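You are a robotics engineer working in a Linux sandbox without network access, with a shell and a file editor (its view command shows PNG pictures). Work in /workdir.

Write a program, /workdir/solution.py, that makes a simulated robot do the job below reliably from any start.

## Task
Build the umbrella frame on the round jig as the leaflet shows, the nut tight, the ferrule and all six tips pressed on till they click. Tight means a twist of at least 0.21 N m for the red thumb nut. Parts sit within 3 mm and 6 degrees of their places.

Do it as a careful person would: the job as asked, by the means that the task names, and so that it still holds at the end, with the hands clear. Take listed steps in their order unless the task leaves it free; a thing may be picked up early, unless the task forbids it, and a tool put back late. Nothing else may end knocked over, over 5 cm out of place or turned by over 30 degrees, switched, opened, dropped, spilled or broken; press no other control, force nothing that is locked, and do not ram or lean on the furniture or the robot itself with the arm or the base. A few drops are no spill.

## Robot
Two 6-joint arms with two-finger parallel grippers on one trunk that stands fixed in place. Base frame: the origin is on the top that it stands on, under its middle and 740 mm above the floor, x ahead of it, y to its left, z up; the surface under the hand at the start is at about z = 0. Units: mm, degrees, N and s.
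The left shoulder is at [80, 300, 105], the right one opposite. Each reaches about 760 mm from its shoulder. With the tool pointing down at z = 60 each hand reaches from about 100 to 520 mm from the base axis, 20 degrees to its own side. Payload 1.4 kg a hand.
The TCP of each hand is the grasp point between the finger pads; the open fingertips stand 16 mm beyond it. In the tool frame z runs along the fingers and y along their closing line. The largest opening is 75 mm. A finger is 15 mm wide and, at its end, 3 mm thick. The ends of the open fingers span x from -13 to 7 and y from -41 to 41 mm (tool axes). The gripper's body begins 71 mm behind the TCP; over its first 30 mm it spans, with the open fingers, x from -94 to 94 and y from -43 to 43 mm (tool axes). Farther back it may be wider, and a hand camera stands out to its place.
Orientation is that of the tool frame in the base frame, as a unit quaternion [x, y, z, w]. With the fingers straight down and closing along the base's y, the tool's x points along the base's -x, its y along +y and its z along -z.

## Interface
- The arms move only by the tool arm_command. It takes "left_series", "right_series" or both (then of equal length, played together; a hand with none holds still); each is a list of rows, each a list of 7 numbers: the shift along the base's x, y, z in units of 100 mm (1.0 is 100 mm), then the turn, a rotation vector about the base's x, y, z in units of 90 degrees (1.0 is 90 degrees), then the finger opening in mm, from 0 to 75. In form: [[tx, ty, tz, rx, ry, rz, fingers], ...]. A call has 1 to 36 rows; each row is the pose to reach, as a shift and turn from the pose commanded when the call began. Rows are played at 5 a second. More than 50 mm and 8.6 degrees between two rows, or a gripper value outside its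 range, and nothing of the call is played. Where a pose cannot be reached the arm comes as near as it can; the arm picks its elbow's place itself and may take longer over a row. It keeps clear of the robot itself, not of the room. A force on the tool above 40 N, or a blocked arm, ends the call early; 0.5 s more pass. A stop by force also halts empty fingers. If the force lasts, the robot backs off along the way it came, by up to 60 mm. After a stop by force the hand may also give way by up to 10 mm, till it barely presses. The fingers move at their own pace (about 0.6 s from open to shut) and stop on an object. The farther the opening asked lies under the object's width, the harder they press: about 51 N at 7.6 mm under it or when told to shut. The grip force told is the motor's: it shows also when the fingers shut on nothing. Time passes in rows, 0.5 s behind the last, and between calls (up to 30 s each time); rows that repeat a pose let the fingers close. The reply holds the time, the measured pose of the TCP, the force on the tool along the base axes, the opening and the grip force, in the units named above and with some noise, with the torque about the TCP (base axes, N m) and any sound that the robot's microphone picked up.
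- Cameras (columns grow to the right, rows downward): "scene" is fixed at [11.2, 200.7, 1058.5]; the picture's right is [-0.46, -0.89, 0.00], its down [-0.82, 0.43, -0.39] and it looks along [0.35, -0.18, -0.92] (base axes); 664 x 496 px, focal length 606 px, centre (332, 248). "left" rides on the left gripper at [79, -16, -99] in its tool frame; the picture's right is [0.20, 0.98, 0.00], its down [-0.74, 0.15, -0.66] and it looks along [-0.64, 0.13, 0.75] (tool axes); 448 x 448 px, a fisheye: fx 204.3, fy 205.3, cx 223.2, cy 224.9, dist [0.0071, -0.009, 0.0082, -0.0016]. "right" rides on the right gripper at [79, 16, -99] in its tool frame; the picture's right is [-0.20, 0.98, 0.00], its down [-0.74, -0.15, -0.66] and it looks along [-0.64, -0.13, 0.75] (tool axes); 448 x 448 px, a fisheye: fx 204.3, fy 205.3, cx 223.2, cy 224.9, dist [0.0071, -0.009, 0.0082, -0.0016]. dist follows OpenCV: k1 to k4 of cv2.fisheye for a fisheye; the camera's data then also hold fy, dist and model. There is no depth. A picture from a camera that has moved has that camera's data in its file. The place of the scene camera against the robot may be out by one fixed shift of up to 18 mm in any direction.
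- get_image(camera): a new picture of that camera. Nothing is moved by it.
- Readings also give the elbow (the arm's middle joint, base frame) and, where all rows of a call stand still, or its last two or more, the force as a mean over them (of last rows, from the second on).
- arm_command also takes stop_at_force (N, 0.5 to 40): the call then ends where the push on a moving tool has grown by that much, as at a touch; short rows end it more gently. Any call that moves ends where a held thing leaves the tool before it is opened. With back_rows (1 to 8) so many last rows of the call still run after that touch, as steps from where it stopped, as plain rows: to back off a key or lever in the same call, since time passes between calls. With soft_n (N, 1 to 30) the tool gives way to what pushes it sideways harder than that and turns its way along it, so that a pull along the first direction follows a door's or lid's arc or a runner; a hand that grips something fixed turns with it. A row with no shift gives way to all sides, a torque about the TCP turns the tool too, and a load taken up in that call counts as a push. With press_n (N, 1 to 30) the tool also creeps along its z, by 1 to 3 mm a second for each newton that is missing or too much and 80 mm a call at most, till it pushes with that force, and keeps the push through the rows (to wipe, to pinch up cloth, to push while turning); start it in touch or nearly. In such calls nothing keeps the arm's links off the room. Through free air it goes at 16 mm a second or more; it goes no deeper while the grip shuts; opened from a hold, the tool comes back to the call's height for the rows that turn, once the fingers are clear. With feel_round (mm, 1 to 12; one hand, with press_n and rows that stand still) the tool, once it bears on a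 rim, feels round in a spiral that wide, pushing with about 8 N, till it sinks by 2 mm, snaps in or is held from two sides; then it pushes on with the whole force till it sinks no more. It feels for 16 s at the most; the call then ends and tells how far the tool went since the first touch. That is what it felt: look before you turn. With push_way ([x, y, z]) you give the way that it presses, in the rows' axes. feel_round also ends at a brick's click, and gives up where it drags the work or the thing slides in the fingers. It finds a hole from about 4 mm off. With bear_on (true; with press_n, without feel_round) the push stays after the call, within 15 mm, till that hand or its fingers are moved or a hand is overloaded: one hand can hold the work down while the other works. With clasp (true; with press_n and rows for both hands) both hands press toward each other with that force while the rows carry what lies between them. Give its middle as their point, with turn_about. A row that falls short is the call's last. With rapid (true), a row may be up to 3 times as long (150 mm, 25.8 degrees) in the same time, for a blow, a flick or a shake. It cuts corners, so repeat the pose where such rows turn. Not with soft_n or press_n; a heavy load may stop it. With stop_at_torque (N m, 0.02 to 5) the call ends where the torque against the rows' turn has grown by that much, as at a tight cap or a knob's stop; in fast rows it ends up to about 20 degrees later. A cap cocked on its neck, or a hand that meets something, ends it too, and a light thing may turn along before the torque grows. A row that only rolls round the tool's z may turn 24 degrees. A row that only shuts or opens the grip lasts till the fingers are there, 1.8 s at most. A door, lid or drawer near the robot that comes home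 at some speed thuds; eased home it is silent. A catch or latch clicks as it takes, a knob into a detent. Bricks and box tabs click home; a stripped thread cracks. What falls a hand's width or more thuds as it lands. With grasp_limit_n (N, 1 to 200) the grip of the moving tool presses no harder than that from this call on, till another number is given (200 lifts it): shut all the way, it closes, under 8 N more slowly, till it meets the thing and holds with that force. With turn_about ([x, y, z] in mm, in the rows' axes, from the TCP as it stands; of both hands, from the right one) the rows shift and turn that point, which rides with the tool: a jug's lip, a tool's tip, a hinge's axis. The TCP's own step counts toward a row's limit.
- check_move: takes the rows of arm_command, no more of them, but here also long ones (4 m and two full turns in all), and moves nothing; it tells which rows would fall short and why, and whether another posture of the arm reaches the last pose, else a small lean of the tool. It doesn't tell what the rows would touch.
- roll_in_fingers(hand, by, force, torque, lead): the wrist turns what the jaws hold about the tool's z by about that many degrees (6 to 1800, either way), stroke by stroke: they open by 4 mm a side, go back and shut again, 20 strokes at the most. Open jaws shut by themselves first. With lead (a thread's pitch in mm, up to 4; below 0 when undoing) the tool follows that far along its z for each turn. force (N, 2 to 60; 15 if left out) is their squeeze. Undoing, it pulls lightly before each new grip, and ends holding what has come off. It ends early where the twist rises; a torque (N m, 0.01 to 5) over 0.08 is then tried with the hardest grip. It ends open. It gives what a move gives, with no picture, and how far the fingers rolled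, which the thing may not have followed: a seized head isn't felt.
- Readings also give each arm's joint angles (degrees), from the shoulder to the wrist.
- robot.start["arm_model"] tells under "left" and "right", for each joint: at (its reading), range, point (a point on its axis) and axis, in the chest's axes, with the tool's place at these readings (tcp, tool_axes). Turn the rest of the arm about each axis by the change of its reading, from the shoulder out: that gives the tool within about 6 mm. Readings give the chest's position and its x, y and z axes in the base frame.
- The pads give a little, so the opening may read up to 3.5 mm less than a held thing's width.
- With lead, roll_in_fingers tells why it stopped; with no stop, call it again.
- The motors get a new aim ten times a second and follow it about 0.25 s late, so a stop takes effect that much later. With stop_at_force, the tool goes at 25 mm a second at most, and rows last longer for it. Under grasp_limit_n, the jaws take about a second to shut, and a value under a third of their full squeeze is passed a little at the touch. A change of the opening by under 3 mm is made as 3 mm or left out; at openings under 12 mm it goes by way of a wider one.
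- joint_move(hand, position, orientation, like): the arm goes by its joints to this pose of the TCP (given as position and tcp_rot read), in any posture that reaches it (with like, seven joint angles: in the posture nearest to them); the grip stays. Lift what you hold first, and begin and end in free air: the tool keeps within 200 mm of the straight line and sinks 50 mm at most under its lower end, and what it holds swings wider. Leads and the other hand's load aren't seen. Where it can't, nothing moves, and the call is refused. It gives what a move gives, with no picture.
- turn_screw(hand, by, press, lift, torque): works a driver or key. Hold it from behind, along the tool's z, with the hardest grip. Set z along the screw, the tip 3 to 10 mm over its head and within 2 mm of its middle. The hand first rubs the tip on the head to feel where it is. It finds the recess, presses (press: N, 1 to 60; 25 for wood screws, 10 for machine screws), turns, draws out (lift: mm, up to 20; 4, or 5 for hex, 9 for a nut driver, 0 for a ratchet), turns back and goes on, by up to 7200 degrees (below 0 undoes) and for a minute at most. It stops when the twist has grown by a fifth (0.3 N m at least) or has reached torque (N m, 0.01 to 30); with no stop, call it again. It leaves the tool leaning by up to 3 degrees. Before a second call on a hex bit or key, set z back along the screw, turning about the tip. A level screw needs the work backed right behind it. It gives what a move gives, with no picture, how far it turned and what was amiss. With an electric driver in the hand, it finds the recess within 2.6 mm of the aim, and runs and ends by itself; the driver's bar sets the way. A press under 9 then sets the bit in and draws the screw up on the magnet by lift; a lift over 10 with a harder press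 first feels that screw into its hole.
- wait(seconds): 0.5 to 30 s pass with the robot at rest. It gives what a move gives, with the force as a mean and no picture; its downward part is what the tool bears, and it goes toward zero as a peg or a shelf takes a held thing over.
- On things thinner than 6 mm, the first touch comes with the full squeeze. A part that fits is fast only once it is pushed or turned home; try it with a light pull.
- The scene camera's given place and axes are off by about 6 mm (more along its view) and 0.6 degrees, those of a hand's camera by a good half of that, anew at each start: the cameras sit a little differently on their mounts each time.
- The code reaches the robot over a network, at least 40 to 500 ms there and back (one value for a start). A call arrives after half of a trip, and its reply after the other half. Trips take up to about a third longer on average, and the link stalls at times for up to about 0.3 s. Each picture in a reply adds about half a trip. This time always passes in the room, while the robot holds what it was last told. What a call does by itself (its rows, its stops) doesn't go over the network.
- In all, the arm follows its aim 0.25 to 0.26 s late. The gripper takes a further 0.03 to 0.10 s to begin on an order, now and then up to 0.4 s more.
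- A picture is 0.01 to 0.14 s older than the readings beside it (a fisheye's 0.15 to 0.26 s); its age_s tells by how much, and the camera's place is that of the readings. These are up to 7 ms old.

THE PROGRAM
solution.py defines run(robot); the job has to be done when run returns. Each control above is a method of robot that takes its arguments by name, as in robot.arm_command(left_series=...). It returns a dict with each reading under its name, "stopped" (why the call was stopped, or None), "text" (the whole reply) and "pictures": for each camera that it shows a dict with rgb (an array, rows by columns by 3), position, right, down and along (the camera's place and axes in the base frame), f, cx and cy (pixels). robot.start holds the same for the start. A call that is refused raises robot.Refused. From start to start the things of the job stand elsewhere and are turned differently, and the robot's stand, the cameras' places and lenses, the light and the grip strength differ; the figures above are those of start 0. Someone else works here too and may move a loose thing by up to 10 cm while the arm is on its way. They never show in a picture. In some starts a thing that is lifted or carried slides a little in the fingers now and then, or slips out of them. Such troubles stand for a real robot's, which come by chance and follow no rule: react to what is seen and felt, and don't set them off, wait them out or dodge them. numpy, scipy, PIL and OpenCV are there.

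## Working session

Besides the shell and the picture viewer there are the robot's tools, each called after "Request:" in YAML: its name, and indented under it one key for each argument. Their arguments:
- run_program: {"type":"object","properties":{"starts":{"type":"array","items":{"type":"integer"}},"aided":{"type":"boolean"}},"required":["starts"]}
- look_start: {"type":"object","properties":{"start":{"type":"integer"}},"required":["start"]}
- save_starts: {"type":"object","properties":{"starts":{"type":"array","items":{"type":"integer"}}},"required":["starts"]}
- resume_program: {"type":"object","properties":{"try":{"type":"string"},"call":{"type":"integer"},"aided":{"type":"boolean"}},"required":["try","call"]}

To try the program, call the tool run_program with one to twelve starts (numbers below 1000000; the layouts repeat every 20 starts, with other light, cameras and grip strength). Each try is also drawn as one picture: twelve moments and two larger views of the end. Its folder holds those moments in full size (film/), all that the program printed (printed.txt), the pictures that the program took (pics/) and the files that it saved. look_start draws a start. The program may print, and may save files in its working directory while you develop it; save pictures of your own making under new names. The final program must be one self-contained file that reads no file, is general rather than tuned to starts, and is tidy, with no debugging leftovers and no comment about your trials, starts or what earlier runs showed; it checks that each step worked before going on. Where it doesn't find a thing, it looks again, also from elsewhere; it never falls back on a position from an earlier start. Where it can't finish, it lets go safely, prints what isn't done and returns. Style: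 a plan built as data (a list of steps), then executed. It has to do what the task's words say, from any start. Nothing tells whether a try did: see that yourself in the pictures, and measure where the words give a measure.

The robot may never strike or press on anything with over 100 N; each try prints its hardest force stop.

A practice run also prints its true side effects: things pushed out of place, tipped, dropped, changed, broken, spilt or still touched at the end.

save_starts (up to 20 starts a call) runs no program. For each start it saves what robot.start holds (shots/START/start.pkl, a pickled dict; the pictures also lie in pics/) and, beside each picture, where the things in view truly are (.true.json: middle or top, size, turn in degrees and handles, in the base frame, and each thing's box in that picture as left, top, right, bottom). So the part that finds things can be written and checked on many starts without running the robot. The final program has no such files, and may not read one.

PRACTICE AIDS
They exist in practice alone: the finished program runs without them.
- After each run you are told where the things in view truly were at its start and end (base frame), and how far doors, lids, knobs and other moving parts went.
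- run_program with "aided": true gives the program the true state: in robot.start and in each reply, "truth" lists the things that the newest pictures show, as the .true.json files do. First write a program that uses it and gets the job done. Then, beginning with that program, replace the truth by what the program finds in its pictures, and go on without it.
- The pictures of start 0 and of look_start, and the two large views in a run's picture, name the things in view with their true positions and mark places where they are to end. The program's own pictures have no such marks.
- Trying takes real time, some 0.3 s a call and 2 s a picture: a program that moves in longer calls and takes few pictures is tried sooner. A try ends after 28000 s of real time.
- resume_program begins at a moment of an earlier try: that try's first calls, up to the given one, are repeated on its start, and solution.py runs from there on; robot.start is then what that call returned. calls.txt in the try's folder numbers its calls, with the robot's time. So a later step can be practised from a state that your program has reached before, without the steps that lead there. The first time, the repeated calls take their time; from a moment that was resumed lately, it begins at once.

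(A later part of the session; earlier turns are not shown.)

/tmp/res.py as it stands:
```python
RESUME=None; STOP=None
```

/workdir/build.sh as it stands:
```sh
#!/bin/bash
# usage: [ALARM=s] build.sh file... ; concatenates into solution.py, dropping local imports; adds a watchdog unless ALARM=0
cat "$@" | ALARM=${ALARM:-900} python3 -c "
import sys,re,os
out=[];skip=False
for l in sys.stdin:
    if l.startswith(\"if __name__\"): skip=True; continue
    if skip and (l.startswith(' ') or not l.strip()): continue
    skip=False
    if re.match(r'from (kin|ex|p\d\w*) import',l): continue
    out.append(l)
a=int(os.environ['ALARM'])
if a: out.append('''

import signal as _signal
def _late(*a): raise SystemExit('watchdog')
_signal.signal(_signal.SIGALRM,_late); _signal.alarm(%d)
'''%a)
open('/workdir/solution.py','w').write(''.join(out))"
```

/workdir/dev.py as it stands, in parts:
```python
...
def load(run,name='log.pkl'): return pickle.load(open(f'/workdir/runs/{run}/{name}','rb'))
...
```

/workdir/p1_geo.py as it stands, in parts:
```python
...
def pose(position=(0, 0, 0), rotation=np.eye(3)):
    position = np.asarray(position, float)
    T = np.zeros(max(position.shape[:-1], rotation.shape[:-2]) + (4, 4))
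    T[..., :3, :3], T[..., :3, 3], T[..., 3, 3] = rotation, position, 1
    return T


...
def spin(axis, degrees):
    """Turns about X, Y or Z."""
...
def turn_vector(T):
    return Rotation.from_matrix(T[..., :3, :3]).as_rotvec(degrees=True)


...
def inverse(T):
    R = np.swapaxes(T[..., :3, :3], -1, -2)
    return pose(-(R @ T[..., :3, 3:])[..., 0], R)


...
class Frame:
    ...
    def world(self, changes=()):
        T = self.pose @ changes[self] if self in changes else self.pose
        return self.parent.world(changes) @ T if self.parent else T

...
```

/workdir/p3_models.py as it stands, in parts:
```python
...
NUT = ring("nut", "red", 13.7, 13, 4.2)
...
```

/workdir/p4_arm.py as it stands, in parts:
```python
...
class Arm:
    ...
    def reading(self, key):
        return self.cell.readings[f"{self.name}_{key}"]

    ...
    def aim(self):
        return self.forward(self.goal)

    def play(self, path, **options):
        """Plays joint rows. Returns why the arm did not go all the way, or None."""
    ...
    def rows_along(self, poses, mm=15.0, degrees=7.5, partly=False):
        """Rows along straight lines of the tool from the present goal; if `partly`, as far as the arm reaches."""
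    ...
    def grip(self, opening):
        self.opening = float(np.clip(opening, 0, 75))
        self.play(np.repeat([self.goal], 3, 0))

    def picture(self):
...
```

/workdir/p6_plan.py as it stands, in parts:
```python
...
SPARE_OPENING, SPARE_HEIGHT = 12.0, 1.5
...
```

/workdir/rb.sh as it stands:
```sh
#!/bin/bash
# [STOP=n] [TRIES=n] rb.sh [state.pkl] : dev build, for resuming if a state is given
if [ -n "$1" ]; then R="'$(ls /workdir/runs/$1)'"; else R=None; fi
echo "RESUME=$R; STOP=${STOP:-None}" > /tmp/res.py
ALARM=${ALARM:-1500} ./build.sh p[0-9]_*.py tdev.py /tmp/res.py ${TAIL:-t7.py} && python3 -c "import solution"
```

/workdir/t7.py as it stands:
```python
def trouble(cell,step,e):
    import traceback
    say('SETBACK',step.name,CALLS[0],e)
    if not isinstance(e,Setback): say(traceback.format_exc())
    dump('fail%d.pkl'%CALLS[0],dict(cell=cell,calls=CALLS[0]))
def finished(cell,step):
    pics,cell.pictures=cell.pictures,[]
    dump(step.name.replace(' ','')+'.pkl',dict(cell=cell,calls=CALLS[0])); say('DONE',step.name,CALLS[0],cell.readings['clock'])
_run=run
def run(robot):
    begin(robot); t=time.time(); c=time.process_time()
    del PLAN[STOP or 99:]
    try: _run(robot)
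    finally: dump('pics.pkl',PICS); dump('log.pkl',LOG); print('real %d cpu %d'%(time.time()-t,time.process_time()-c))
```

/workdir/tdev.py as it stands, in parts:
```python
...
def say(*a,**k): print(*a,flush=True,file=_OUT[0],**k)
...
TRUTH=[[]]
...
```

View /workdir/v/a.png

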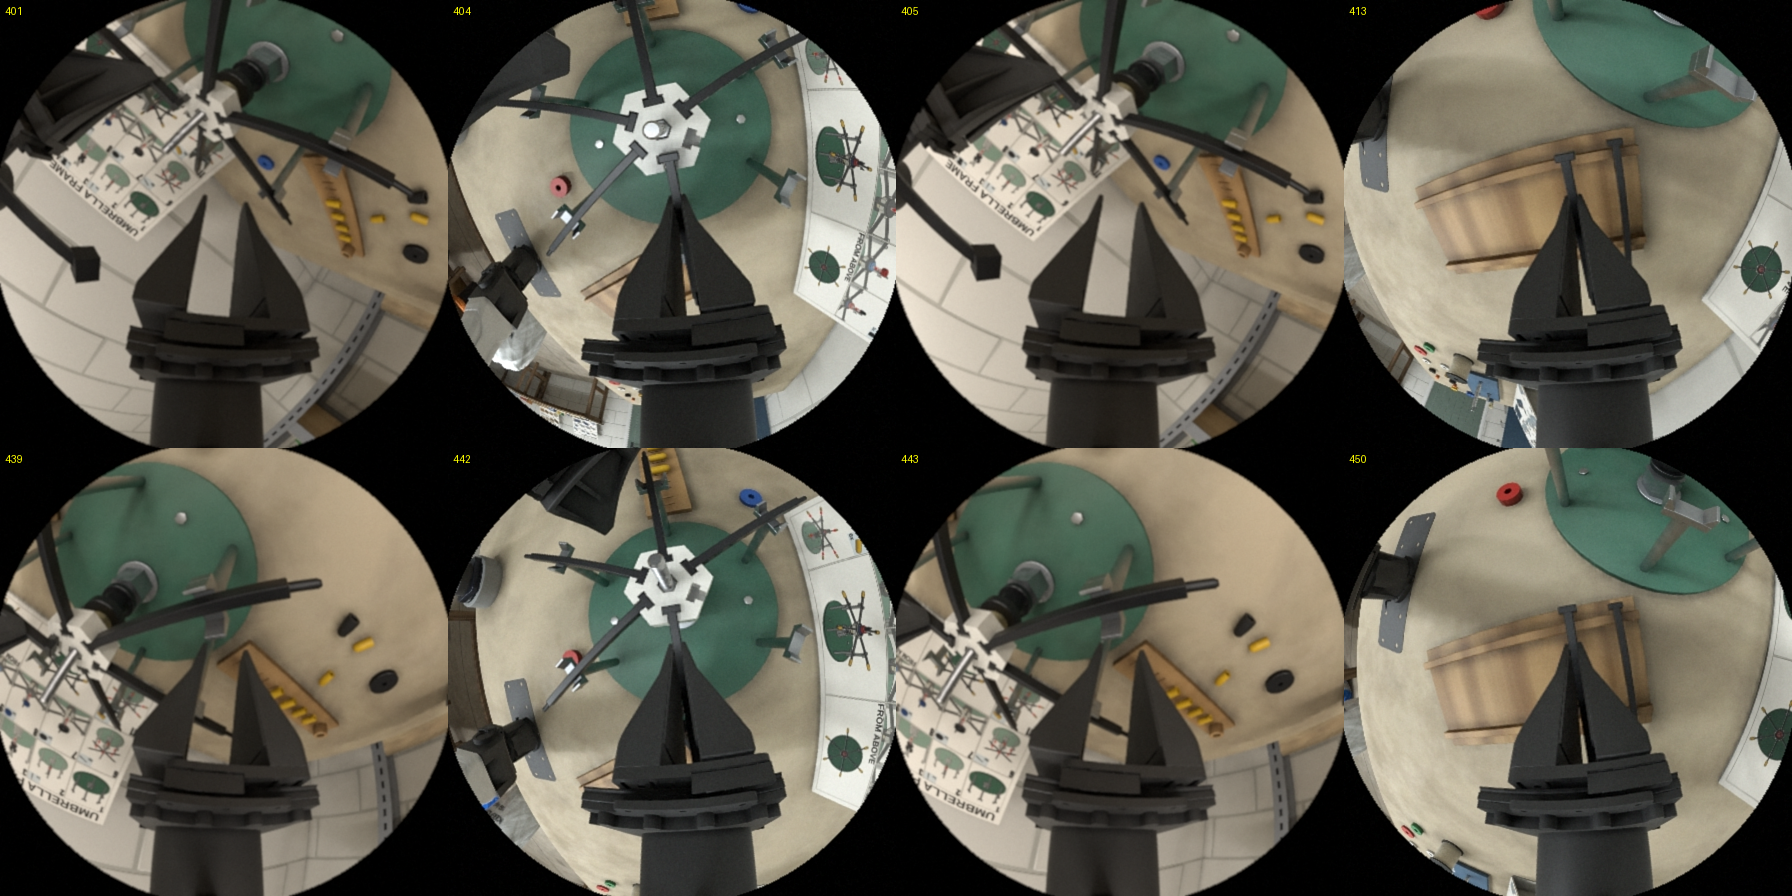

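```bash
cd /workdir; cat > t11.py <<'EOF'
def _ang(arm):
    arm.picture(); T={t['name']:t for t in TRUTH[0]}
    if not _ang.shown: say('  truth keys',T.get('red thumb nut')); _ang.shown=True
    return {k.split()[-1]:[v for kk,v in T[k].items() if 'turn' in kk or 'yaw' in kk] for k in T if 'nut' in k or 'crown' in k or 'washer' in k}
_ang.shown=False
_untwist=untwist
def untwist(cell,arm,nut):
    say('NUT before untwist',_ang(arm))
    _untwist(cell,arm,nut)
    say('NUT after untwist',_ang(arm))
    arm.grip(0); start=arm.hand.pose; aim=arm.aim()
    say('NUT gripped',_ang(arm),arm.reading('moment'))
    for k in range(1,22):
        rows=arm.rows_along([nut.world()@spin(Z,-k)@inverse(nut.world())@aim],degrees=1.5)
        stop=arm.play(np.r_[rows,rows[-1:],rows[-1:]]); m=arm.reading('moment')
        say('NUT fwd',k,'hand %.1f'%turn_vector(arm.hand.pose@inverse(start))[2],m,_ang(arm),stop or '',cell.sounds)
        if stop or abs(m[2])>0.5: break
    arm.grip(NUT.width+SPARE_OPENING)
    _untwist(cell,arm,nut)
    say('NUT after 2nd untwist',_ang(arm))
EOF
cat t7.py t11.py > /tmp/t711.py; TAIL=/tmp/t711.py ALARM=5400 ./rb.sh; python3 -c "
import json,glob
print(json.load(open(glob.glob('shots/0/*scene.true.json')[0] if glob.glob('shots/0/*scene.true.json') else glob.glob('shots/0/**/*.true.json',recursive=True)[0]))['things'][0])"
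```

```text
{'name': 'umbrella shaft', 'centre': [473.0, 346.0, 81.0], 'size': [22.0, 22.0, 141.0], 'yaw': -92.0, 'tilt': 0, 'foot_top_z': [10.0, 151.0]}
```

Request:
run_program:
  starts: [103,112,113,114,115,116,117,118,119,120,121,122]
  aided: true

```text
start 103: the program ran to its end; ended at 1970 s after 961 calls; force stops 0; side effects: none; picture: runs/052_start103/film.png
truly, at the start (base frame, mm): umbrella shaft middle [366.0, 216.0, 81.0], turned -90.0 degrees; black runner middle [207.0, -23.0, 16.0], turned -21.0 degrees; cream spacer middle [285.0, 175.0, 10.0], turned 79.0 degrees; white crown middle [136.0, 83.0, 8.0], turned 47.0 degrees; black rib middle [198.0, -432.0, 20.0], turned 117.0 degrees; black rib middle [233.0, -417.0, 20.0], turned 117.0 degrees; black rib middle [269.0, -403.0, 20.0], turned 117.0 degrees; black rib middle [300.0, -381.0, 20.0], turned 117.0 degrees; black rib middle [335.0, -366.0, 20.0], turned 117.0 degrees; black rib middle [370.0, -352.0, 20.0], turned 117.0 degrees; black cover middle [226.0, 171.0, 4.0], turned 100.0 degrees; blue washer middle [483.0, 3.0, 4.0], turned -173.0 degrees; yellow tip middle [367.0, 171.0, 16.0], turned -90.0 degrees; yellow tip middle [367.0, 138.0, 16.0], turned -90.0 degrees; yellow tip middle [367.0, 105.0, 16.0], turned -90.0 degrees; yellow tip middle [367.0, 72.0, 16.0], turned -90.0 degrees
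truly, at the end (base frame, mm): black runner middle [360.0, -150.0, 62.0], turned -63.0 degrees; cream spacer middle [360.0, -150.0, 88.0], turned 51.0 degrees; white crown middle [360.0, -150.0, 106.0], turned -29.0 degrees; black rib middle [289.0, -108.0, 109.0], turned 163.0 degrees; black rib middle [431.0, -109.0, 109.0], turned 35.0 degrees; black rib middle [361.0, -68.0, 109.0], turned 100.0 degrees; black rib middle [289.0, -190.0, 109.0], turned -158.0 degrees; black rib middle [360.0, -232.0, 109.0], turned -105.0 degrees; black rib middle [431.0, -190.0, 109.0], turned -42.0 degrees; black cover middle [359.0, -150.0, 118.0], turned 57.0 degrees; blue washer middle [360.0, -151.0, 126.0], turned -127.0 degrees; yellow tip middle [231.0, -223.0, 109.0], turned 120.0 degrees; yellow tip middle [232.0, -74.0, 109.0], turned 59.0 degrees; yellow tip middle [489.0, -223.0, 109.0], turned -119.0 degrees; yellow tip middle [360.0, -298.0, 109.0], turned -180.0 degrees; yellow tip middle [490.0, -77.0, 109.0], turned -61.0 degrees
The umbrella frame is built.
real 2150 cpu 199

start 112: the program ran to its end; ended at 1935 s after 991 calls; force stops 0; side effects: none; picture: runs/052_start112/film.png
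truly, at the start (base frame, mm): umbrella shaft middle [405.0, 315.0, 81.0], turned -97.0 degrees; black runner middle [204.0, -19.0, 16.0], turned -97.0 degrees; cream spacer middle [224.0, 180.0, 10.0], turned 168.0 degrees; white crown middle [458.0, 454.0, 8.0], turned 104.0 degrees; black rib middle [212.0, -204.0, 20.0], turned 75.0 degrees; black rib middle [248.0, -216.0, 20.0], turned 75.0 degrees; black rib middle [284.0, -229.0, 20.0], turned 75.0 degrees; black rib middle [322.0, -233.0, 20.0], turned 75.0 degrees; black rib middle [358.0, -245.0, 20.0], turned 75.0 degrees; black rib middle [394.0, -258.0, 20.0], turned 75.0 degrees; black cover middle [590.0, 237.0, 4.0], turned 71.0 degrees; blue washer middle [305.0, 200.0, 4.0], turned -131.0 degrees; yellow tip middle [401.0, 270.0, 16.0], turned -97.0 degrees; yellow tip middle [397.0, 238.0, 16.0], turned -97.0 degrees; yellow tip middle [393.0, 205.0, 16.0], turned -97.0 degrees; yellow tip middle [389.0, 172.0, 16.0], turned -97.0 degrees
truly, at the end (base frame, mm): umbrella shaft middle [360.0, -50.0, 85.0], turned -147.0 degrees; black runner middle [360.0, -50.0, 62.0], turned -125.0 degrees; cream spacer middle [361.0, -50.0, 88.0], turned -177.0 degrees; white crown middle [360.0, -50.0, 106.0], turned 30.0 degrees; black rib middle [431.0, -8.0, 109.0], turned 40.0 degrees; black rib middle [360.0, 32.0, 109.0], turned 95.0 degrees; black rib middle [289.0, -91.0, 109.0], turned -160.0 degrees; black rib middle [431.0, -91.0, 109.0], turned -27.0 degrees; black rib middle [360.0, -132.0, 109.0], turned -95.0 degrees; black rib middle [289.0, -9.0, 109.0], turned 146.0 degrees; black cover middle [360.0, -50.0, 118.0], turned 23.0 degrees; blue washer middle [360.0, -49.0, 126.0],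 turned 132.0 degrees; yellow tip middle [488.0, 26.0, 109.0], turned -59.0 degrees; yellow tip middle [361.0, 99.0, 109.0], turned -1.0 degrees; yellow tip middle [232.0, 25.0, 109.0], turned -121.0 degrees; yellow tip middle [231.0, -124.0, 109.0], turned 120.0 degrees
rib 2: the rib is not where it was seen
The umbrella frame is built.
real 1952 cpu 201

start 113: the program ran to its end; ended at 213 s after 100 calls; force stops 0; side effects: none; picture: runs/052_start113/film.png
truly, at the start (base frame, mm): umbrella shaft middle [478.0, 369.0, 81.0], turned -95.0 degrees; black runner middle [429.0, 66.0, 16.0], turned -73.0 degrees; cream spacer middle [253.0, 117.0, 10.0], turned -75.0 degrees; white crown middle [630.0, 206.0, 8.0], turned 85.0 degrees; black rib middle [291.0, -249.0, 20.0], turned 92.0 degrees; black rib middle [329.0, -251.0, 20.0], turned 92.0 degrees; black rib middle [367.0, -252.0, 20.0], turned 92.0 degrees; black rib middle [405.0, -245.0, 20.0], turned 92.0 degrees; black rib middle [443.0, -247.0, 20.0], turned 92.0 degrees; black rib middle [481.0, -249.0, 20.0], turned 92.0 degrees; black cover middle [317.0, 195.0, 4.0], turned 76.0 degrees; blue washer middle [375.0, 407.0, 4.0], turned 83.0 degrees; yellow tip middle [476.0, 318.0, 16.0], turned -94.0 degrees; yellow tip middle [474.0, 285.0, 16.0], turned -94.0 degrees; yellow tip middle [472.0, 252.0, 16.0], turned -94.0 degrees; yellow tip middle [469.0, 219.0, 16.0], turned -94.0 degrees
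truly, at the end (base frame, mm): umbrella shaft middle [438.0, -89.0, 18.0], turned 155.0 degrees; black runner middle [429.0, 66.0, 16.0], turned -73.0 degrees; cream spacer middle [253.0, 117.0, 10.0], turned -75.0 degrees; white crown middle [630.0, 206.0, 8.0], turned 85.0 degrees; black rib middle [291.0, -249.0, 20.0], turned 92.0 degrees; black rib middle [329.0, -251.0, 20.0], turned 92.0 degrees; black rib middle [367.0, -252.0, 20.0], turned 92.0 degrees; black rib middle [405.0, -245.0, 20.0], turned 92.0 degrees; black rib middle [443.0, -247.0, 20.0], turned 92.0 degrees; black rib middle [481.0, -249.0, 20.0], turned 92.0 degrees; black cover middle [317.0, 195.0, 4.0], turned 76.0 degrees; blue washer middle [375.0, 407.0, 4.0], turned 83.0 degrees; yellow tip middle [476.0, 318.0, 16.0], turned -94.0 degrees; yellow tip middle [473.0, 285.0, 16.0], turned -94.0 degrees; yellow tip middle [471.0, 252.0, 16.0], turned -94.0 degrees; yellow tip middle [469.0, 219.0, 16.0], turned -94.0 degrees
shaft: the shaft is not where it was seen
shaft: the shaft is not where it was seen
shaft: the shaft does not slide home
shaft: the left arm was stopped: stopped in row 10 (left hand): the held thing left the tool; the commanded pose is now the measured one
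shaft: the shaft is not where it was seen
Not done: shaft, runner, spacer, crown, room for the ribs, rib 1, rib 2, rib 3, rib 4, rib 5, rib 6, cover, washer, nut, nut tight, ferrule, ferrule home, tip 1, tip 2, tip 3, tip 4, tip 5, tip 6, ribs straight
real 243 cpu 34

start 114: the program ran to its end; ended at 1930 s after 967 calls; force stops 0; side effects: none; picture: runs/052_start114/film.png
truly, at the start (base frame, mm): umbrella shaft middle [454.0, 277.0, 81.0], turned -89.0 degrees; black runner middle [112.0, 146.0, 16.0], turned -175.0 degrees; cream spacer middle [348.0, 256.0, 10.0], turned 91.0 degrees; white crown middle [338.0, 178.0, 8.0], turned -172.0 degrees; black rib middle [225.0, -385.0, 20.0], turned 113.0 degrees; black rib middle [261.0, -373.0, 20.0], turned 113.0 degrees; black rib middle [297.0, -360.0, 20.0], turned 113.0 degrees; black rib middle [330.0, -340.0, 20.0], turned 113.0 degrees; black rib middle [366.0, -328.0, 20.0], turned 113.0 degrees; black rib middle [402.0, -315.0, 20.0], turned 113.0 degrees; black cover middle [468.0, 403.0, 4.0], turned 21.0 degrees; blue washer middle [197.0, -94.0, 4.0], turned 81.0 degrees; yellow tip middle [456.0, 232.0, 16.0], turned -89.0 degrees; yellow tip middle [457.0, 199.0, 16.0], turned -89.0 degrees; yellow tip middle [457.0, 166.0, 16.0], turned -89.0 degrees; yellow tip middle [458.0, 133.0, 16.0], turned -89.0 degrees
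truly, at the end (base frame, mm): black runner middle [360.0, -50.0, 62.0], turned 103.0 degrees; cream spacer middle [361.0, -50.0, 88.0], turned 42.0 degrees; white crown middle [360.0, -50.0, 106.0], turned 148.0 degrees; black rib middle [432.0, -10.0, 109.0], turned 41.0 degrees; black rib middle [360.0, 32.0, 109.0], turned 104.0 degrees; black rib middle [289.0, -9.0, 109.0], turned 162.0 degrees; black rib middle [431.0, -91.0, 109.0], turned -39.0 degrees; black rib middle [359.0, -132.0, 109.0], turned -105.0 degrees; black rib middle [289.0, -91.0, 109.0], turned -166.0 degrees; black cover middle [360.0, -50.0, 118.0], turned -46.0 degrees; blue washer middle [359.0, -50.0, 126.0], turned -38.0 degrees; yellow tip middle [231.0, 24.0, 109.0], turned 60.0 degrees; yellow tip middle [232.0, -124.0, 109.0], turned 120.0 degrees; yellow tip middle [359.0, -198.0, 109.0], turned -180.0 degrees; yellow tip middle [489.0, -124.0, 109.0], turned -120.0 degrees; yellow tip middle [490.0, 23.0, 109.0], turned -60.0 degrees
rib 5: the rib does not slide home
The umbrella frame is built.
real 2105 cpu 193

start 115: the program ran to its end; ended at 1953 s after 938 calls; force stops 0; side effects: none; picture: runs/052_start115/film.png
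truly, at the start (base frame, mm): umbrella shaft middle [450.0, 295.0, 81.0], turned -90.0 degrees; black runner middle [284.0, 265.0, 16.0], turned -115.0 degrees; cream spacer middle [219.0, -106.0, 10.0], turned -125.0 degrees; white crown middle [288.0, 77.0, 8.0], turned -113.0 degrees; black rib middle [210.0, -385.0, 20.0], turned 88.0 degrees; black rib middle [248.0, -389.0, 20.0], turned 88.0 degrees; black rib middle [285.0, -393.0, 20.0], turned 88.0 degrees; black rib middle [324.0, -389.0, 20.0], turned 88.0 degrees; black rib middle [362.0, -393.0, 20.0], turned 88.0 degrees; black rib middle [399.0, -397.0, 20.0], turned 88.0 degrees; black cover middle [181.0, 124.0, 4.0], turned 106.0 degrees; blue washer middle [535.0, 242.0, 4.0], turned -71.0 degrees; yellow tip middle [451.0, 250.0, 16.0], turned -90.0 degrees; yellow tip middle [451.0, 217.0, 16.0], turned -90.0 degrees; yellow tip middle [451.0, 184.0, 16.0], turned -90.0 degrees; yellow tip middle [451.0, 151.0, 16.0], turned -90.0 degrees
truly, at the end (base frame, mm): black runner middle [360.0, -101.0, 62.0], turned -176.0 degrees; cream spacer middle [360.0, -100.0, 88.0], turned -127.0 degrees; white crown middle [360.0, -100.0, 106.0], turned -90.0 degrees; black rib middle [432.0, -59.0, 109.0], turned 38.0 degrees; black rib middle [360.0, -18.0, 109.0], turned 103.0 degrees; black rib middle [289.0, -59.0, 109.0], turned 166.0 degrees; black rib middle [289.0, -141.0, 109.0], turned -162.0 degrees; black rib middle [360.0, -182.0, 109.0], turned -105.0 degrees; black rib middle [431.0, -141.0, 109.0], turned -42.0 degrees; black cover middle [360.0, -100.0, 118.0], turned 62.0 degrees; blue washer middle [360.0, -100.0, 126.0], turned -117.0 degrees; yellow tip middle [490.0, -26.0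, 109.0], turned -60.0 degrees; yellow tip middle [231.0, -27.0, 109.0], turned 61.0 degrees; yellow tip middle [231.0, -174.0, 109.0], turned 120.0 degrees; yellow tip middle [360.0, -248.0, 109.0], turned -180.0 degrees; yellow tip middle [489.0, -174.0, 109.0], turned -117.0 degrees
The umbrella frame is built.
real 1936 cpu 195

start 116: the program ran to its end; ended at 1523 s after 784 calls; force stops 0; side effects: none; picture: runs/052_start116/film.png
truly, at the start (base frame, mm): umbrella shaft middle [421.0, 209.0, 81.0], turned -90.0 degrees; black runner middle [316.0, 175.0, 16.0], turned -92.0 degrees; cream spacer middle [213.0, 218.0, 10.0], turned -129.0 degrees; white crown middle [125.0, -31.0, 8.0], turned 11.0 degrees; black rib middle [162.0, -438.0, 20.0], turned 89.0 degrees; black rib middle [200.0, -442.0, 20.0], turned 89.0 degrees; black rib middle [238.0, -445.0, 20.0], turned 89.0 degrees; black rib middle [276.0, -440.0, 20.0], turned 89.0 degrees; black rib middle [314.0, -443.0, 20.0], turned 89.0 degrees; black rib middle [352.0, -447.0, 20.0], turned 89.0 degrees; black cover middle [572.0, 146.0, 4.0], turned 48.0 degrees; blue washer middle [406.0, 344.0, 4.0], turned 45.0 degrees; yellow tip middle [423.0, 164.0, 16.0], turned -90.0 degrees; yellow tip middle [423.0, 131.0, 16.0], turned -90.0 degrees; yellow tip middle [423.0, 98.0, 16.0], turned -90.0 degrees; yellow tip middle [423.0, 65.0, 16.0], turned -90.0 degrees
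truly, at the end (base frame, mm): black runner middle [360.0, -150.0, 62.0], turned -136.0 degrees; cream spacer middle [361.0, -150.0, 88.0], turned -174.0 degrees; white crown middle [360.0, -150.0, 106.0], turned -91.0 degrees; black rib middle [432.0, -109.0, 109.0], turned 25.0 degrees; black rib middle [361.0, -67.0, 109.0], turned 105.0 degrees; black rib middle [290.0, -107.0, 109.0], turned 164.0 degrees; black rib middle [359.0, -231.0, 109.0], turned -109.0 degrees; black rib middle [431.0, -191.0, 109.0], turned -43.0 degrees; black rib middle [288.0, -190.0, 109.0], turned -145.0 degrees; black cover middle [360.0, -150.0, 118.0], turned 34.0 degrees; blue washer middle [360.0, -150.0, 126.0], turned -30.0 degrees; yellow tip middle [490.0, -77.0, 109.0], turned -61.0 degrees; yellow tip middle [230.0, -222.0, 109.0], turned 119.0 degrees; yellow tip middle [358.0, -298.0, 109.0], turned 180.0 degrees; yellow tip middle [489.0, -224.0, 109.0], turned -120.0 degrees; yellow tip middle [232.0, -73.0, 109.0], turned 59.0 degrees
The umbrella frame is built.
real 1636 cpu 155

start 117: the program ran to its end; ended at 2016 s after 1020 calls; force stops 0; side effects: none; picture: runs/052_start117/film.png
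truly, at the start (base frame, mm): umbrella shaft middle [453.0, 301.0, 81.0], turned -91.0 degrees; black runner middle [171.0, 285.0, 16.0], turned -97.0 degrees; cream spacer middle [373.0, 104.0, 10.0], turned 143.0 degrees; white crown middle [336.0, 212.0, 8.0], turned -157.0 degrees; black rib middle [263.0, -377.0, 20.0], turned 88.0 degrees; black rib middle [301.0, -382.0, 20.0], turned 88.0 degrees; black rib middle [338.0, -386.0, 20.0], turned 88.0 degrees; black rib middle [377.0, -382.0, 20.0], turned 88.0 degrees; black rib middle [415.0, -386.0, 20.0], turned 88.0 degrees; black rib middle [452.0, -391.0, 20.0], turned 88.0 degrees; black cover middle [221.0, 33.0, 4.0], turned 4.0 degrees; blue washer middle [101.0, 105.0, 4.0], turned 147.0 degrees; yellow tip middle [454.0, 256.0, 16.0], turned -91.0 degrees; yellow tip middle [453.0, 223.0, 16.0], turned -91.0 degrees; yellow tip middle [453.0, 190.0, 16.0], turned -91.0 degrees; yellow tip middle [452.0, 157.0, 16.0], turned -91.0 degrees
truly, at the end (base frame, mm): black runner middle [360.0, -100.0, 62.0], turned 158.0 degrees; cream spacer middle [360.0, -100.0, 88.0], turned 125.0 degrees; white crown middle [360.0, -100.0, 106.0], turned 150.0 degrees; black rib middle [432.0, -60.0, 109.0], turned 34.0 degrees; black rib middle [359.0, -18.0, 109.0], turned 104.0 degrees; black rib middle [289.0, -59.0, 109.0], turned 164.0 degrees; black rib middle [289.0, -140.0, 109.0], turned -156.0 degrees; black rib middle [360.0, -182.0, 109.0], turned -109.0 degrees; black rib middle [431.0, -141.0, 109.0], turned -41.0 degrees; black cover middle [360.0, -100.0, 118.0], turned -43.0 degrees; blue washer middle [360.0, -100.0, 126.0], turned 73.0 degrees; yellow tip middle [490.0, -27.0, 109.0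], turned -61.0 degrees; yellow tip middle [231.0, -25.0, 109.0], turned 60.0 degrees; yellow tip middle [230.0, -173.0, 109.0], turned 119.0 degrees; yellow tip middle [361.0, -248.0, 109.0], turned -179.0 degrees; yellow tip middle [489.0, -174.0, 109.0], turned -118.0 degrees
nut: the nut is not where it was seen
The umbrella frame is built.
real 2008 cpu 194

start 118: the program ran to its end; ended at 1729 s after 935 calls; force stops 0; side effects: none; picture: runs/052_start118/film.png
truly, at the start (base frame, mm): umbrella shaft middle [451.0, 462.0, 81.0], turned -90.0 degrees; black runner middle [480.0, 159.0, 16.0], turned -96.0 degrees; cream spacer middle [289.0, 409.0, 10.0], turned 6.0 degrees; white crown middle [542.0, 392.0, 8.0], turned 89.0 degrees; black rib middle [317.0, -273.0, 20.0], turned 99.0 degrees; black rib middle [355.0, -269.0, 20.0], turned 99.0 degrees; black rib middle [393.0, -266.0, 20.0], turned 99.0 degrees; black rib middle [430.0, -254.0, 20.0], turned 99.0 degrees; black rib middle [468.0, -251.0, 20.0], turned 99.0 degrees; black rib middle [506.0, -247.0, 20.0], turned 99.0 degrees; black cover middle [137.0, 388.0, 4.0], turned 123.0 degrees; blue washer middle [252.0, 316.0, 4.0], turned -159.0 degrees; yellow tip middle [452.0, 417.0, 16.0], turned -90.0 degrees; yellow tip middle [452.0, 384.0, 16.0], turned -90.0 degrees; yellow tip middle [452.0, 351.0, 16.0], turned -90.0 degrees; yellow tip middle [453.0, 318.0, 16.0], turned -90.0 degrees
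truly, at the end (base frame, mm): white crown middle [360.0, 50.0, 106.0], turned 29.0 degrees; black rib middle [289.0, 92.0, 109.0], turned 163.0 degrees; black rib middle [361.0, 133.0, 109.0], turned 101.0 degrees; black rib middle [431.0, 91.0, 109.0], turned 21.0 degrees; black rib middle [289.0, 10.0, 109.0], turned -139.0 degrees; black rib middle [359.0, -31.0, 109.0], turned -108.0 degrees; black rib middle [431.0, 9.0, 109.0], turned -39.0 degrees; black cover middle [360.0, 51.0, 118.0], turned -149.0 degrees; blue washer middle [360.0, 51.0, 126.0], turned 123.0 degrees; yellow tip middle [358.0, -98.0, 109.0], turned -178.0 degrees; yellow tip middle [231.0, -23.0, 109.0], turned 120.0 degrees; yellow tip middle [231.0, 125.0, 109.0], turned 60.0 degrees; yellow tip middle [361.0, 199.0, 109.0], turned 0.0 degrees; yellow tip middle [489.0, 124.0, 109.0], turned -60.0 degrees; yellow tip middle [488.0, -24.0, 109.0], turned -120.0 degrees; red thumb nut middle [360.0, 50.0, 136.0], turned 169.0 degrees
The umbrella frame is built.
real 1878 cpu 184

start 119: the program ran to its end; ended at 1820 s after 880 calls; force stops 0; side effects: none; picture: runs/052_start119/film.png
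truly, at the start (base frame, mm): umbrella shaft middle [465.0, 302.0, 81.0], turned -100.0 degrees; black runner middle [292.0, 207.0, 16.0], turned 19.0 degrees; cream spacer middle [210.0, 124.0, 10.0], turned -68.0 degrees; white crown middle [231.0, 335.0, 8.0], turned 16.0 degrees; black rib middle [232.0, -333.0, 20.0], turned 78.0 degrees; black rib middle [268.0, -344.0, 20.0], turned 78.0 degrees; black rib middle [305.0, -354.0, 20.0], turned 78.0 degrees; black rib middle [343.0, -356.0, 20.0], turned 78.0 degrees; black rib middle [380.0, -367.0, 20.0], turned 78.0 degrees; black rib middle [417.0, -377.0, 20.0], turned 78.0 degrees; black cover middle [210.0, -28.0, 4.0], turned -3.0 degrees; blue washer middle [306.0, 370.0, 4.0], turned -37.0 degrees; yellow tip middle [459.0, 257.0, 16.0], turned -100.0 degrees; yellow tip middle [453.0, 225.0, 16.0], turned -100.0 degrees; yellow tip middle [448.0, 192.0, 16.0], turned -100.0 degrees; yellow tip middle [442.0, 160.0, 16.0], turned -100.0 degrees
truly, at the end (base frame, mm): black runner middle [360.0, -51.0, 62.0], turned -25.0 degrees; cream spacer middle [361.0, -50.0, 88.0], turned -70.0 degrees; white crown middle [360.0, -50.0, 106.0], turned -92.0 degrees; black rib middle [289.0, -8.0, 109.0], turned 166.0 degrees; black rib middle [289.0, -91.0, 109.0], turned -152.0 degrees; black rib middle [431.0, -9.0, 109.0], turned 33.0 degrees; black rib middle [360.0, -132.0, 109.0], turned -105.0 degrees; black rib middle [360.0, 32.0, 109.0], turned 103.0 degrees; black rib middle [431.0, -91.0, 109.0], turned -43.0 degrees; black cover middle [360.0, -50.0, 118.0], turned -3.0 degrees; blue washer middle [360.0, -51.0, 126.0], turned -178.0 degrees; yellow tip middle [359.0, 99.0, 109.0], turned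 1.0 degrees; yellow tip middle [488.0, 26.0, 109.0], turned -59.0 degrees; yellow tip middle [232.0, 25.0, 109.0], turned -121.0 degrees; yellow tip middle [231.0, -124.0, 109.0], turned 120.0 degrees; yellow tip middle [360.0, -199.0, 109.0], turned -179.0 degrees
washer: the washer is not where it was seen
The umbrella frame is built.
real 1859 cpu 177

start 120: the program ran to its end; ended at 2043 s after 971 calls; force stops 0; side effects: none; picture: runs/052_start120/film.png
truly, at the start (base frame, mm): umbrella shaft middle [473.0, 346.0, 81.0], turned -92.0 degrees; cream spacer middle [139.0, 198.0, 10.0], turned 159.0 degrees; white crown middle [288.0, 211.0, 8.0], turned -165.0 degrees; black rib middle [367.0, -299.0, 20.0], turned 109.0 degrees; black rib middle [404.0, -290.0, 20.0], turned 109.0 degrees; black rib middle [441.0, -280.0, 20.0], turned 109.0 degrees; black rib middle [475.0, -262.0, 20.0], turned 109.0 degrees; black rib middle [512.0, -253.0, 20.0], turned 109.0 degrees; black rib middle [549.0, -244.0, 20.0], turned 109.0 degrees; black cover middle [184.0, 13.0, 4.0], turned -19.0 degrees; blue washer middle [481.0, -116.0, 4.0], turned -67.0 degrees; yellow tip middle [473.0, 301.0, 16.0], turned -92.0 degrees; yellow tip middle [471.0, 268.0, 16.0], turned -92.0 degrees; yellow tip middle [470.0, 235.0, 16.0], turned -92.0 degrees; yellow tip middle [469.0, 202.0, 16.0], turned -92.0 degrees; yellow tip middle [467.0, 169.0, 16.0], turned -92.0 degrees
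truly, at the end (base frame, mm): black runner middle [360.0, -50.0, 62.0], turned 110.0 degrees; white crown middle [360.0, -50.0, 106.0], turned 150.0 degrees; black rib middle [289.0, -9.0, 109.0], turned 165.0 degrees; black rib middle [289.0, -91.0, 109.0], turned -159.0 degrees; black rib middle [432.0, -9.0, 109.0], turned 37.0 degrees; black rib middle [361.0, -132.0, 109.0], turned -104.0 degrees; black rib middle [360.0, 32.0, 109.0], turned 103.0 degrees; black rib middle [432.0, -90.0, 109.0], turned -42.0 degrees; black cover middle [360.0, -49.0, 118.0], turned -19.0 degrees; blue washer middle [359.0, -50.0, 126.0], turned -45.0 degrees; yellow tip middle [360.0, 99.0, 109.0], turned 0.0 degrees; yellow tip middle [490.0, 24.0, 109.0], turned -61.0 degrees; yellow tip middle [231.0, 25.0, 109.0], turned -121.0 degrees; yellow tip middle [361.0, -198.0, 109.0], turned -179.0 degrees; yellow tip middle [490.0, -123.0, 109.0], turned -120.0 degrees; red thumb nut middle [360.0, -50.0, 136.0], turned -23.0 degrees
The umbrella frame is built.
real 2072 cpu 193

start 121: the program ran to its end; ended at 1677 s after 893 calls; force stops 0; side effects: none; picture: runs/052_start121/film.png
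truly, at the start (base frame, mm): umbrella shaft middle [456.0, 440.0, 81.0], turned -88.0 degrees; black runner middle [142.0, 190.0, 16.0], turned -33.0 degrees; cream spacer middle [201.0, -40.0, 10.0], turned 4.0 degrees; white crown middle [243.0, 182.0, 8.0], turned 24.0 degrees; black rib middle [192.0, -248.0, 20.0], turned 100.0 degrees; black rib middle [230.0, -245.0, 20.0], turned 100.0 degrees; black rib middle [268.0, -241.0, 20.0], turned 100.0 degrees; black rib middle [305.0, -229.0, 20.0], turned 100.0 degrees; black rib middle [342.0, -225.0, 20.0], turned 100.0 degrees; black rib middle [380.0, -222.0, 20.0], turned 100.0 degrees; black cover middle [235.0, 358.0, 4.0], turned 97.0 degrees; blue washer middle [336.0, 353.0, 4.0], turned 125.0 degrees; yellow tip middle [460.0, 395.0, 16.0], turned -88.0 degrees; yellow tip middle [461.0, 362.0, 16.0], turned -88.0 degrees; yellow tip middle [462.0, 329.0, 16.0], turned -88.0 degrees; yellow tip middle [464.0, 296.0, 16.0], turned -88.0 degrees
truly, at the end (base frame, mm): black runner middle [360.0, 0.0, 62.0], turned -79.0 degrees; white crown middle [360.0, 0.0, 106.0], turned 29.0 degrees; black rib middle [431.0, 40.0, 109.0], turned 33.0 degrees; black rib middle [289.0, 41.0, 109.0], turned 165.0 degrees; black rib middle [288.0, -40.0, 109.0], turned -155.0 degrees; black rib middle [361.0, 82.0, 109.0], turned 102.0 degrees; black rib middle [360.0, -82.0, 109.0], turned -106.0 degrees; black rib middle [431.0, -41.0, 109.0], turned -43.0 degrees; black cover middle [360.0, 0.0, 118.0], turned 6.0 degrees; blue washer middle [360.0, 0.0, 126.0], turned 63.0 degrees; yellow tip middle [359.0, -148.0, 109.0], turned -180.0 degrees; yellow tip middle [231.0, 75.0, 109.0], turned 60.0 degrees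; yellow tip middle [489.0, 73.0, 109.0], turned -61.0 degrees; yellow tip middle [362.0, 149.0, 109.0], turned -1.0 degrees; yellow tip middle [230.0, -72.0, 109.0], turned 119.0 degrees; yellow tip middle [488.0, -75.0, 109.0], turned -120.0 degrees
The umbrella frame is built.
real 1800 cpu 187

start 122: the program ran to its end; ended at 1980 s after 890 calls; force stops 0; side effects: none; picture: runs/052_start122/film.png
truly, at the start (base frame, mm): umbrella shaft middle [463.0, 322.0, 81.0], turned -96.0 degrees; black runner middle [457.0, -151.0, 16.0], turned 21.0 degrees; cream spacer middle [187.0, 13.0, 10.0], turned 40.0 degrees; white crown middle [164.0, 159.0, 8.0], turned -56.0 degrees; black rib middle [350.0, -415.0, 20.0], turned 121.0 degrees; black rib middle [384.0, -398.0, 20.0], turned 121.0 degrees; black rib middle [419.0, -381.0, 20.0], turned 121.0 degrees; black rib middle [448.0, -356.0, 20.0], turned 121.0 degrees; black rib middle [482.0, -339.0, 20.0], turned 121.0 degrees; black rib middle [516.0, -322.0, 20.0], turned 121.0 degrees; black cover middle [301.0, 119.0, 4.0], turned 131.0 degrees; blue washer middle [123.0, 14.0, 4.0], turned -59.0 degrees; yellow tip middle [460.0, 277.0, 16.0], turned -96.0 degrees; yellow tip middle [457.0, 244.0, 16.0], turned -96.0 degrees; yellow tip middle [454.0, 212.0, 16.0], turned -96.0 degrees; yellow tip middle [450.0, 179.0, 16.0], turned -96.0 degrees
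truly, at the end (base frame, mm): black runner middle [361.0, -50.0, 62.0], turned -55.0 degrees; white crown middle [360.0, -50.0, 106.0], turned -90.0 degrees; black rib middle [432.0, -9.0, 109.0], turned 36.0 degrees; black rib middle [361.0, 32.0, 109.0], turned 103.0 degrees; black rib middle [289.0, -9.0, 109.0], turned 166.0 degrees; black rib middle [289.0, -90.0, 109.0], turned -159.0 degrees; black rib middle [361.0, -132.0, 109.0], turned -105.0 degrees; black rib middle [431.0, -91.0, 109.0], turned -42.0 degrees; black cover middle [361.0, -50.0, 118.0], turned 116.0 degrees; blue washer middle [360.0, -49.0, 126.0], turned -106.0 degrees; yellow tip middle [232.0, 25.0, 109.0], turned -122.0 degrees; yellow tip middle [361.0, 99.0, 109.0], turned -1.0 degrees; yellow tip middle [231.0, -123.0, 109.0], turned 119.0 degrees; yellow tip middle [361.0, -198.0, 109.0], turned 180.0 degrees; yellow tip middle [489.0, -124.0, 109.0], turned -121.0 degrees; yellow tip middle [490.0, 24.0, 109.0], turned -60.0 degrees
The umbrella frame is built.
real 2013 cpu 184
```

```bash
cd /workdir; cut -c1-210 runs/052_start113/say.txt; echo; grep -B12 -A3 "SETBACK" runs/052_start114/say.txt | cut -c1-170
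```

```text
DONE look round 50 96.5
SETBACK shaft 52 the shaft is not where it was seen
SETBACK shaft 60 the shaft is not where it was seen
take shaft left 68 match 1 [-14.2  -2.9   0.4   0.5  -0.2   0.3]
  low 0.4
  miss [ 0.7  0.  -0.2] width 10.9 F [-1.0, -0.1, 0.2]
  witness 80 0.41 -> 0.16 0 [ 17. -14. 136.  12.  77.  39.] [-112.  -89.  102.]
  first tilt 47 [ 47.   7. 104.  23.  81.  -8.]
  SLID [-4.1 -0.9  0.9 -0.  -0.1  0. ] 0.64 0.71
  watch 77 78 67 93 97 [-0.8 -1.5 15.1  0.4 -0.2 -0. ] inhand [-0.  -0.1 -0.2 -0. ] true-mine r 184.5 z -1.4 tilt 5
  watch 80 77 62 91 94 [ 0.7  1.5  2.7  0.6 -0.2  0.1] inhand [-0.3 -0.1 -0.4  0.6] true-mine r 184.8 z -1.0 tilt 5
  enter [ 0.4 -2.6 -6.9 -0.5 -0.   0.1] [0.2, 0.5, 0.2] []
  watch 84 82 61 92 94 [ 0.4 -2.9 -6.5 -0.6 -0.1 -0. ] inhand [-0.1 -0.1 -0.3  0.4] true-mine r 183.8 z -0.8 tilt 4
  home [ 0.1 -7.9 13.3 -2.2 -0.  -0.3] [-0.7, 2.1, 5.2] []
  home [ -0.5 -13.7  11.9  -4.2   0.   -0.4] [-2.9, 5.7, 10.4] []
  home [ -0.9 -18.1  10.7  -5.6   0.1  -0.6] [-5.8, 6.8, 13.9] []
SETBACK shaft 87 the shaft does not slide home
SETBACK shaft 90 the left arm was stopped: stopped in row 10 (left hand): the held thing left the tool; the commanded pose is now the measured one
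SETBACK shaft 99 the shaft is not where it was seen

take rib right 291 match 1 [ 0.3  0.4  0.2 -0.   0.  -0.1]
  low -0.4
  miss [-0.1 -0.6 -0.4] width 4.8 F [-1.9, -0.8, 1.0]
  witness 80 0.98 -> 0.25 8 [ 45.  16.  88.  67. 103.  80.] [-131.   32.   77.]
  first tilt 12 [ 16.  11.  92.  75.  78. 106.]
  watch 300 93 95 100 97 89 100 93 93 [-0.9 -1.9 13.6 -0.2 -0.8  0.2] inhand [ 1.  -0.2 -0.2 -1. ] true-mine r -0.3 z -0.4 tilt 90
  watch 303 89 97 100 95 85 95 93 93 [-0.5  0.9  4.1 -0.1  0.1 -0.3] inhand [ 1.1 -0.2 -0.4 -0.8] true-mine r 0.3 z -0.8 tilt 91
  enter [-0.3  0.  -7.2 -0.1  0.1  0.1] [-0.2, -1.0, 0.6] []
  watch 307 92 100 100 100 89 100 94 90 [-0.5 -0.2 -7.3 -0.   1.   0.4] inhand [ 1.  -0.2  0.4 -0. ] true-mine r 0.3 z -0.5 tilt 91
  home [-0.8 -0.3  1.6 -0.   1.   0.4] [1.7, 0.1, 4.6] []
  home [-0.9 -0.7  1.8  0.4  1.2  0.5] [1.0, 0.0, 6.0] []
  home [-0.9 -0.4  1.6  0.7  1.2  0.5] [1.1, -0.1, 7.6] []
SETBACK rib 5 310 the rib does not slide home
  set down [ 0.4 -0.2  0.7  0.  -0.3  0.2] [-0.1, -1.9, 2.1]
take rib right 326 match 1 [ 0.6  1.2 -0.5  0.  -0.   0.2]
  low -0.3
```

```bash
cd /workdir; for s in 103 112 114 115 116 117 118 119 120 121 122; do echo $s; grep "NUT" runs/052_start$s/say.txt | grep -v fwd | sed 's/NUT //; s/[][{}\x27]//g; s/\.0//g' | tr '\n' '|' | cut -c1-330; echo; done; grep -h "NUT fwd" runs/052_start118/say.txt runs/052_start120/say.txt | sed 's/[][{}\x27]//g'| cut -c1-120
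```

```text
103
before untwist crown: -33, washer: -131|after untwist crown: -28, washer: -125|gripped crown: -28, washer: -125 0, -02, -07|after 2nd untwist crown: -28, washer: -126|

112
before untwist crown: 25, washer: 127|after untwist crown: 29, washer: 131|gripped crown: 29, washer: 131 -03, 01, -03|after 2nd untwist crown: 29, washer: 132|

114
before untwist crown: 145, washer: -42|after untwist crown: 150, washer: -36|gripped crown: 150, washer: -36 02, 01, 0|after 2nd untwist crown: 150, washer: -36|

115
before untwist crown: -95, washer: -122|after untwist crown: -89, washer: -116|gripped crown: -89, washer: -116 0, 04, -03|after 2nd untwist crown: -89, washer: -116|

116
before untwist crown: -93, washer: -33|after untwist crown: -88, washer: -27|gripped crown: -88, washer: -27 02, 0, -03|after 2nd untwist crown: -88, washer: -27|

117
before untwist crown: 146, washer: 69|after untwist crown: 152, washer: 75|gripped crown: 152, washer: 75 01, 01, -03|after 2nd untwist crown: 152, washer: 74|

118
before untwist crown: 26, washer: 120|after untwist crown: 32, washer: 126|gripped crown: 32, washer: 126 0, 04, -03|after 2nd untwist crown: 32, washer: 126|

119
before untwist crown: -94, washer: 179|after untwist crown: -89, washer: -176|gripped crown: -89, washer: -176 -02, 01, -04|after 2nd untwist crown: -89, washer: -176|

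120
before untwist crown: 144, washer: -51|after untwist crown: 150, washer: -46|gripped crown: 149, washer: -46 -02, 0, 0|after 2nd untwist crown: 148, washer: -48|

121
before untwist crown: 26, washer: 60|after untwist crown: 31, washer: 65|gripped crown: 31, washer: 65 -01, 0, -04|after 2nd untwist crown: 31, washer: 65|

122
before untwist crown: -94, washer: -110|after untwist crown: -88, washer: -103|gripped crown: -88, washer: -104 -02, -05, -07|after 2nd untwist crown: -88, washer: -104|

NUT fwd 1 hand -0.6 0.0, 0.04, 0.01 crown: 31.0, washer: 125.0  
NUT fwd 2 hand -1.4 0.02, 0.02, 0.0 crown: 30.0, washer: 124.0  
NUT fwd 3 hand -2.5 -0.01, 0.03, 0.04 crown: 29.0, washer: 123.0  
NUT fwd 4 hand -3.2 -0.03, 0.01, 0.04 crown: 28.0, washer: 122.0  
NUT fwd 5 hand -4.5 -0.02, -0.01, 0.01 crown: 27.0, washer: 121.0  
NUT fwd 6 hand -5.2 0.04, -0.01, 0.04 crown: 26.0, washer: 120.0  
NUT fwd 7 hand -6.2 -0.02, 0.03, 0.07 crown: 25.0, washer: 119.0  
NUT fwd 8 hand -7.1 0.06, 0.07, 0.14 crown: 25.0, washer: 119.0  
NUT fwd 9 hand -7.8 0.06, 0.08, 0.11 crown: 24.0, washer: 118.0  
NUT fwd 10 hand -9.0 0.16, 0.07, 0.23 crown: 23.0, washer: 117.0  
NUT fwd 11 hand -9.8 0.19, 0.15, 0.33 crown: 23.0, washer: 117.0  
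NUT fwd 12 hand -10.6 0.21, 0.03, 0.33 crown: 23.0, washer: 117.0  
NUT fwd 13 hand -11.3 0.11, 0.16, 0.32 crown: 23.0, washer: 117.0  
NUT fwd 14 hand -12.4 0.13, 0.15, 0.35 crown: 23.0, washer: 116.0  
NUT fwd 15 hand -13.4 0.17, 0.1, 0.36 crown: 22.0, washer: 116.0  
NUT fwd 16 hand -13.8 0.09, -0.04, 0.36 crown: 22.0, washer: 116.0  
NUT fwd 17 hand -15.4 0.25, 0.1, 0.37 crown: 22.0, washer: 116.0  
NUT fwd 18 hand -16.0 0.2, 0.05, 0.35 crown: 22.0, washer: 116.0  
NUT fwd 19 hand -17.1 0.21, 0.05, 0.38 crown: 22.0, washer: 116.0  
NUT fwd 20 hand -17.9 0.17, -0.08, 0.44 crown: 22.0, washer: 116.0  
NUT fwd 21 hand -18.8 0.19, 0.06, 0.45 crown: 22.0, washer: 116.0  
NUT fwd 1 hand -0.9 -0.02, -0.02, 0.01 crown: 149.0, washer: -47.0  
NUT fwd 2 hand -1.7 -0.03, -0.01, 0.02 crown: 148.0, washer: -48.0  
NUT fwd 3 hand -2.5 -0.02, 0.03, -0.03 crown: 147.0, washer: -48.0  
NUT fwd 4 hand -3.7 -0.06, 0.02, -0.01 crown: 146.0, washer: -50.0  
NUT fwd 5 hand -4.4 -0.05, 0.02, 0.03 crown: 145.0, washer: -50.0  
NUT fwd 6 hand -5.5 -0.07, 0.0, 0.04 crown: 144.0, washer: -51.0  
NUT fwd 7 hand -6.2 -0.05, -0.06, 0.14 crown: 143.0, washer: -52.0  
NUT fwd 8 hand -6.8 -0.08, 0.02, 0.24 crown: 143.0, washer: -52.0  
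NUT fwd 9 hand -7.7 -0.12, 0.05, 0.37 crown: 142.0, washer: -53.0  
NUT fwd 10 hand -8.1 -0.01, 0.02, 0.32 crown: 142.0, washer: -53.0  
NUT fwd 11 hand -9.3 -0.08, 0.12, 0.37 crown: 142.0, washer: -53.0  
NUT fwd 12 hand -10.5 -0.03, 0.12, 0.37 crown: 142.0, washer: -53.0  
NUT fwd 13 hand -11.4 -0.06, 0.05, 0.39 crown: 142.0, washer: -53.0  
NUT fwd 14 hand -12.2 -0.13, 0.13, 0.4 crown: 142.0, washer: -53.0  
NUT fwd 15 hand -13.1 -0.13, 0.16, 0.36 crown: 142.0, washer: -54.0  
NUT fwd 16 hand -14.0 -0.08, 0.13, 0.38 crown: 142.0, washer: -54.0  
NUT fwd 17 hand -15.0 -0.06, 0.16, 0.41 crown: 142.0, washer: -54.0  
NUT fwd 18 hand -16.3 0.0, 0.13, 0.43 crown: 141.0, washer: -54.0  
NUT fwd 19 hand -17.3 -0.1, 0.16, 0.45 crown: 141.0, washer: -54.0  
NUT fwd 20 hand -17.8 -0.02, 0.13, 0.44 crown: 141.0, washer: -54.0  
NUT fwd 21 hand -19.1 -0.03, 0.15, 0.47 crown: 141.0, washer: -54.0  
```

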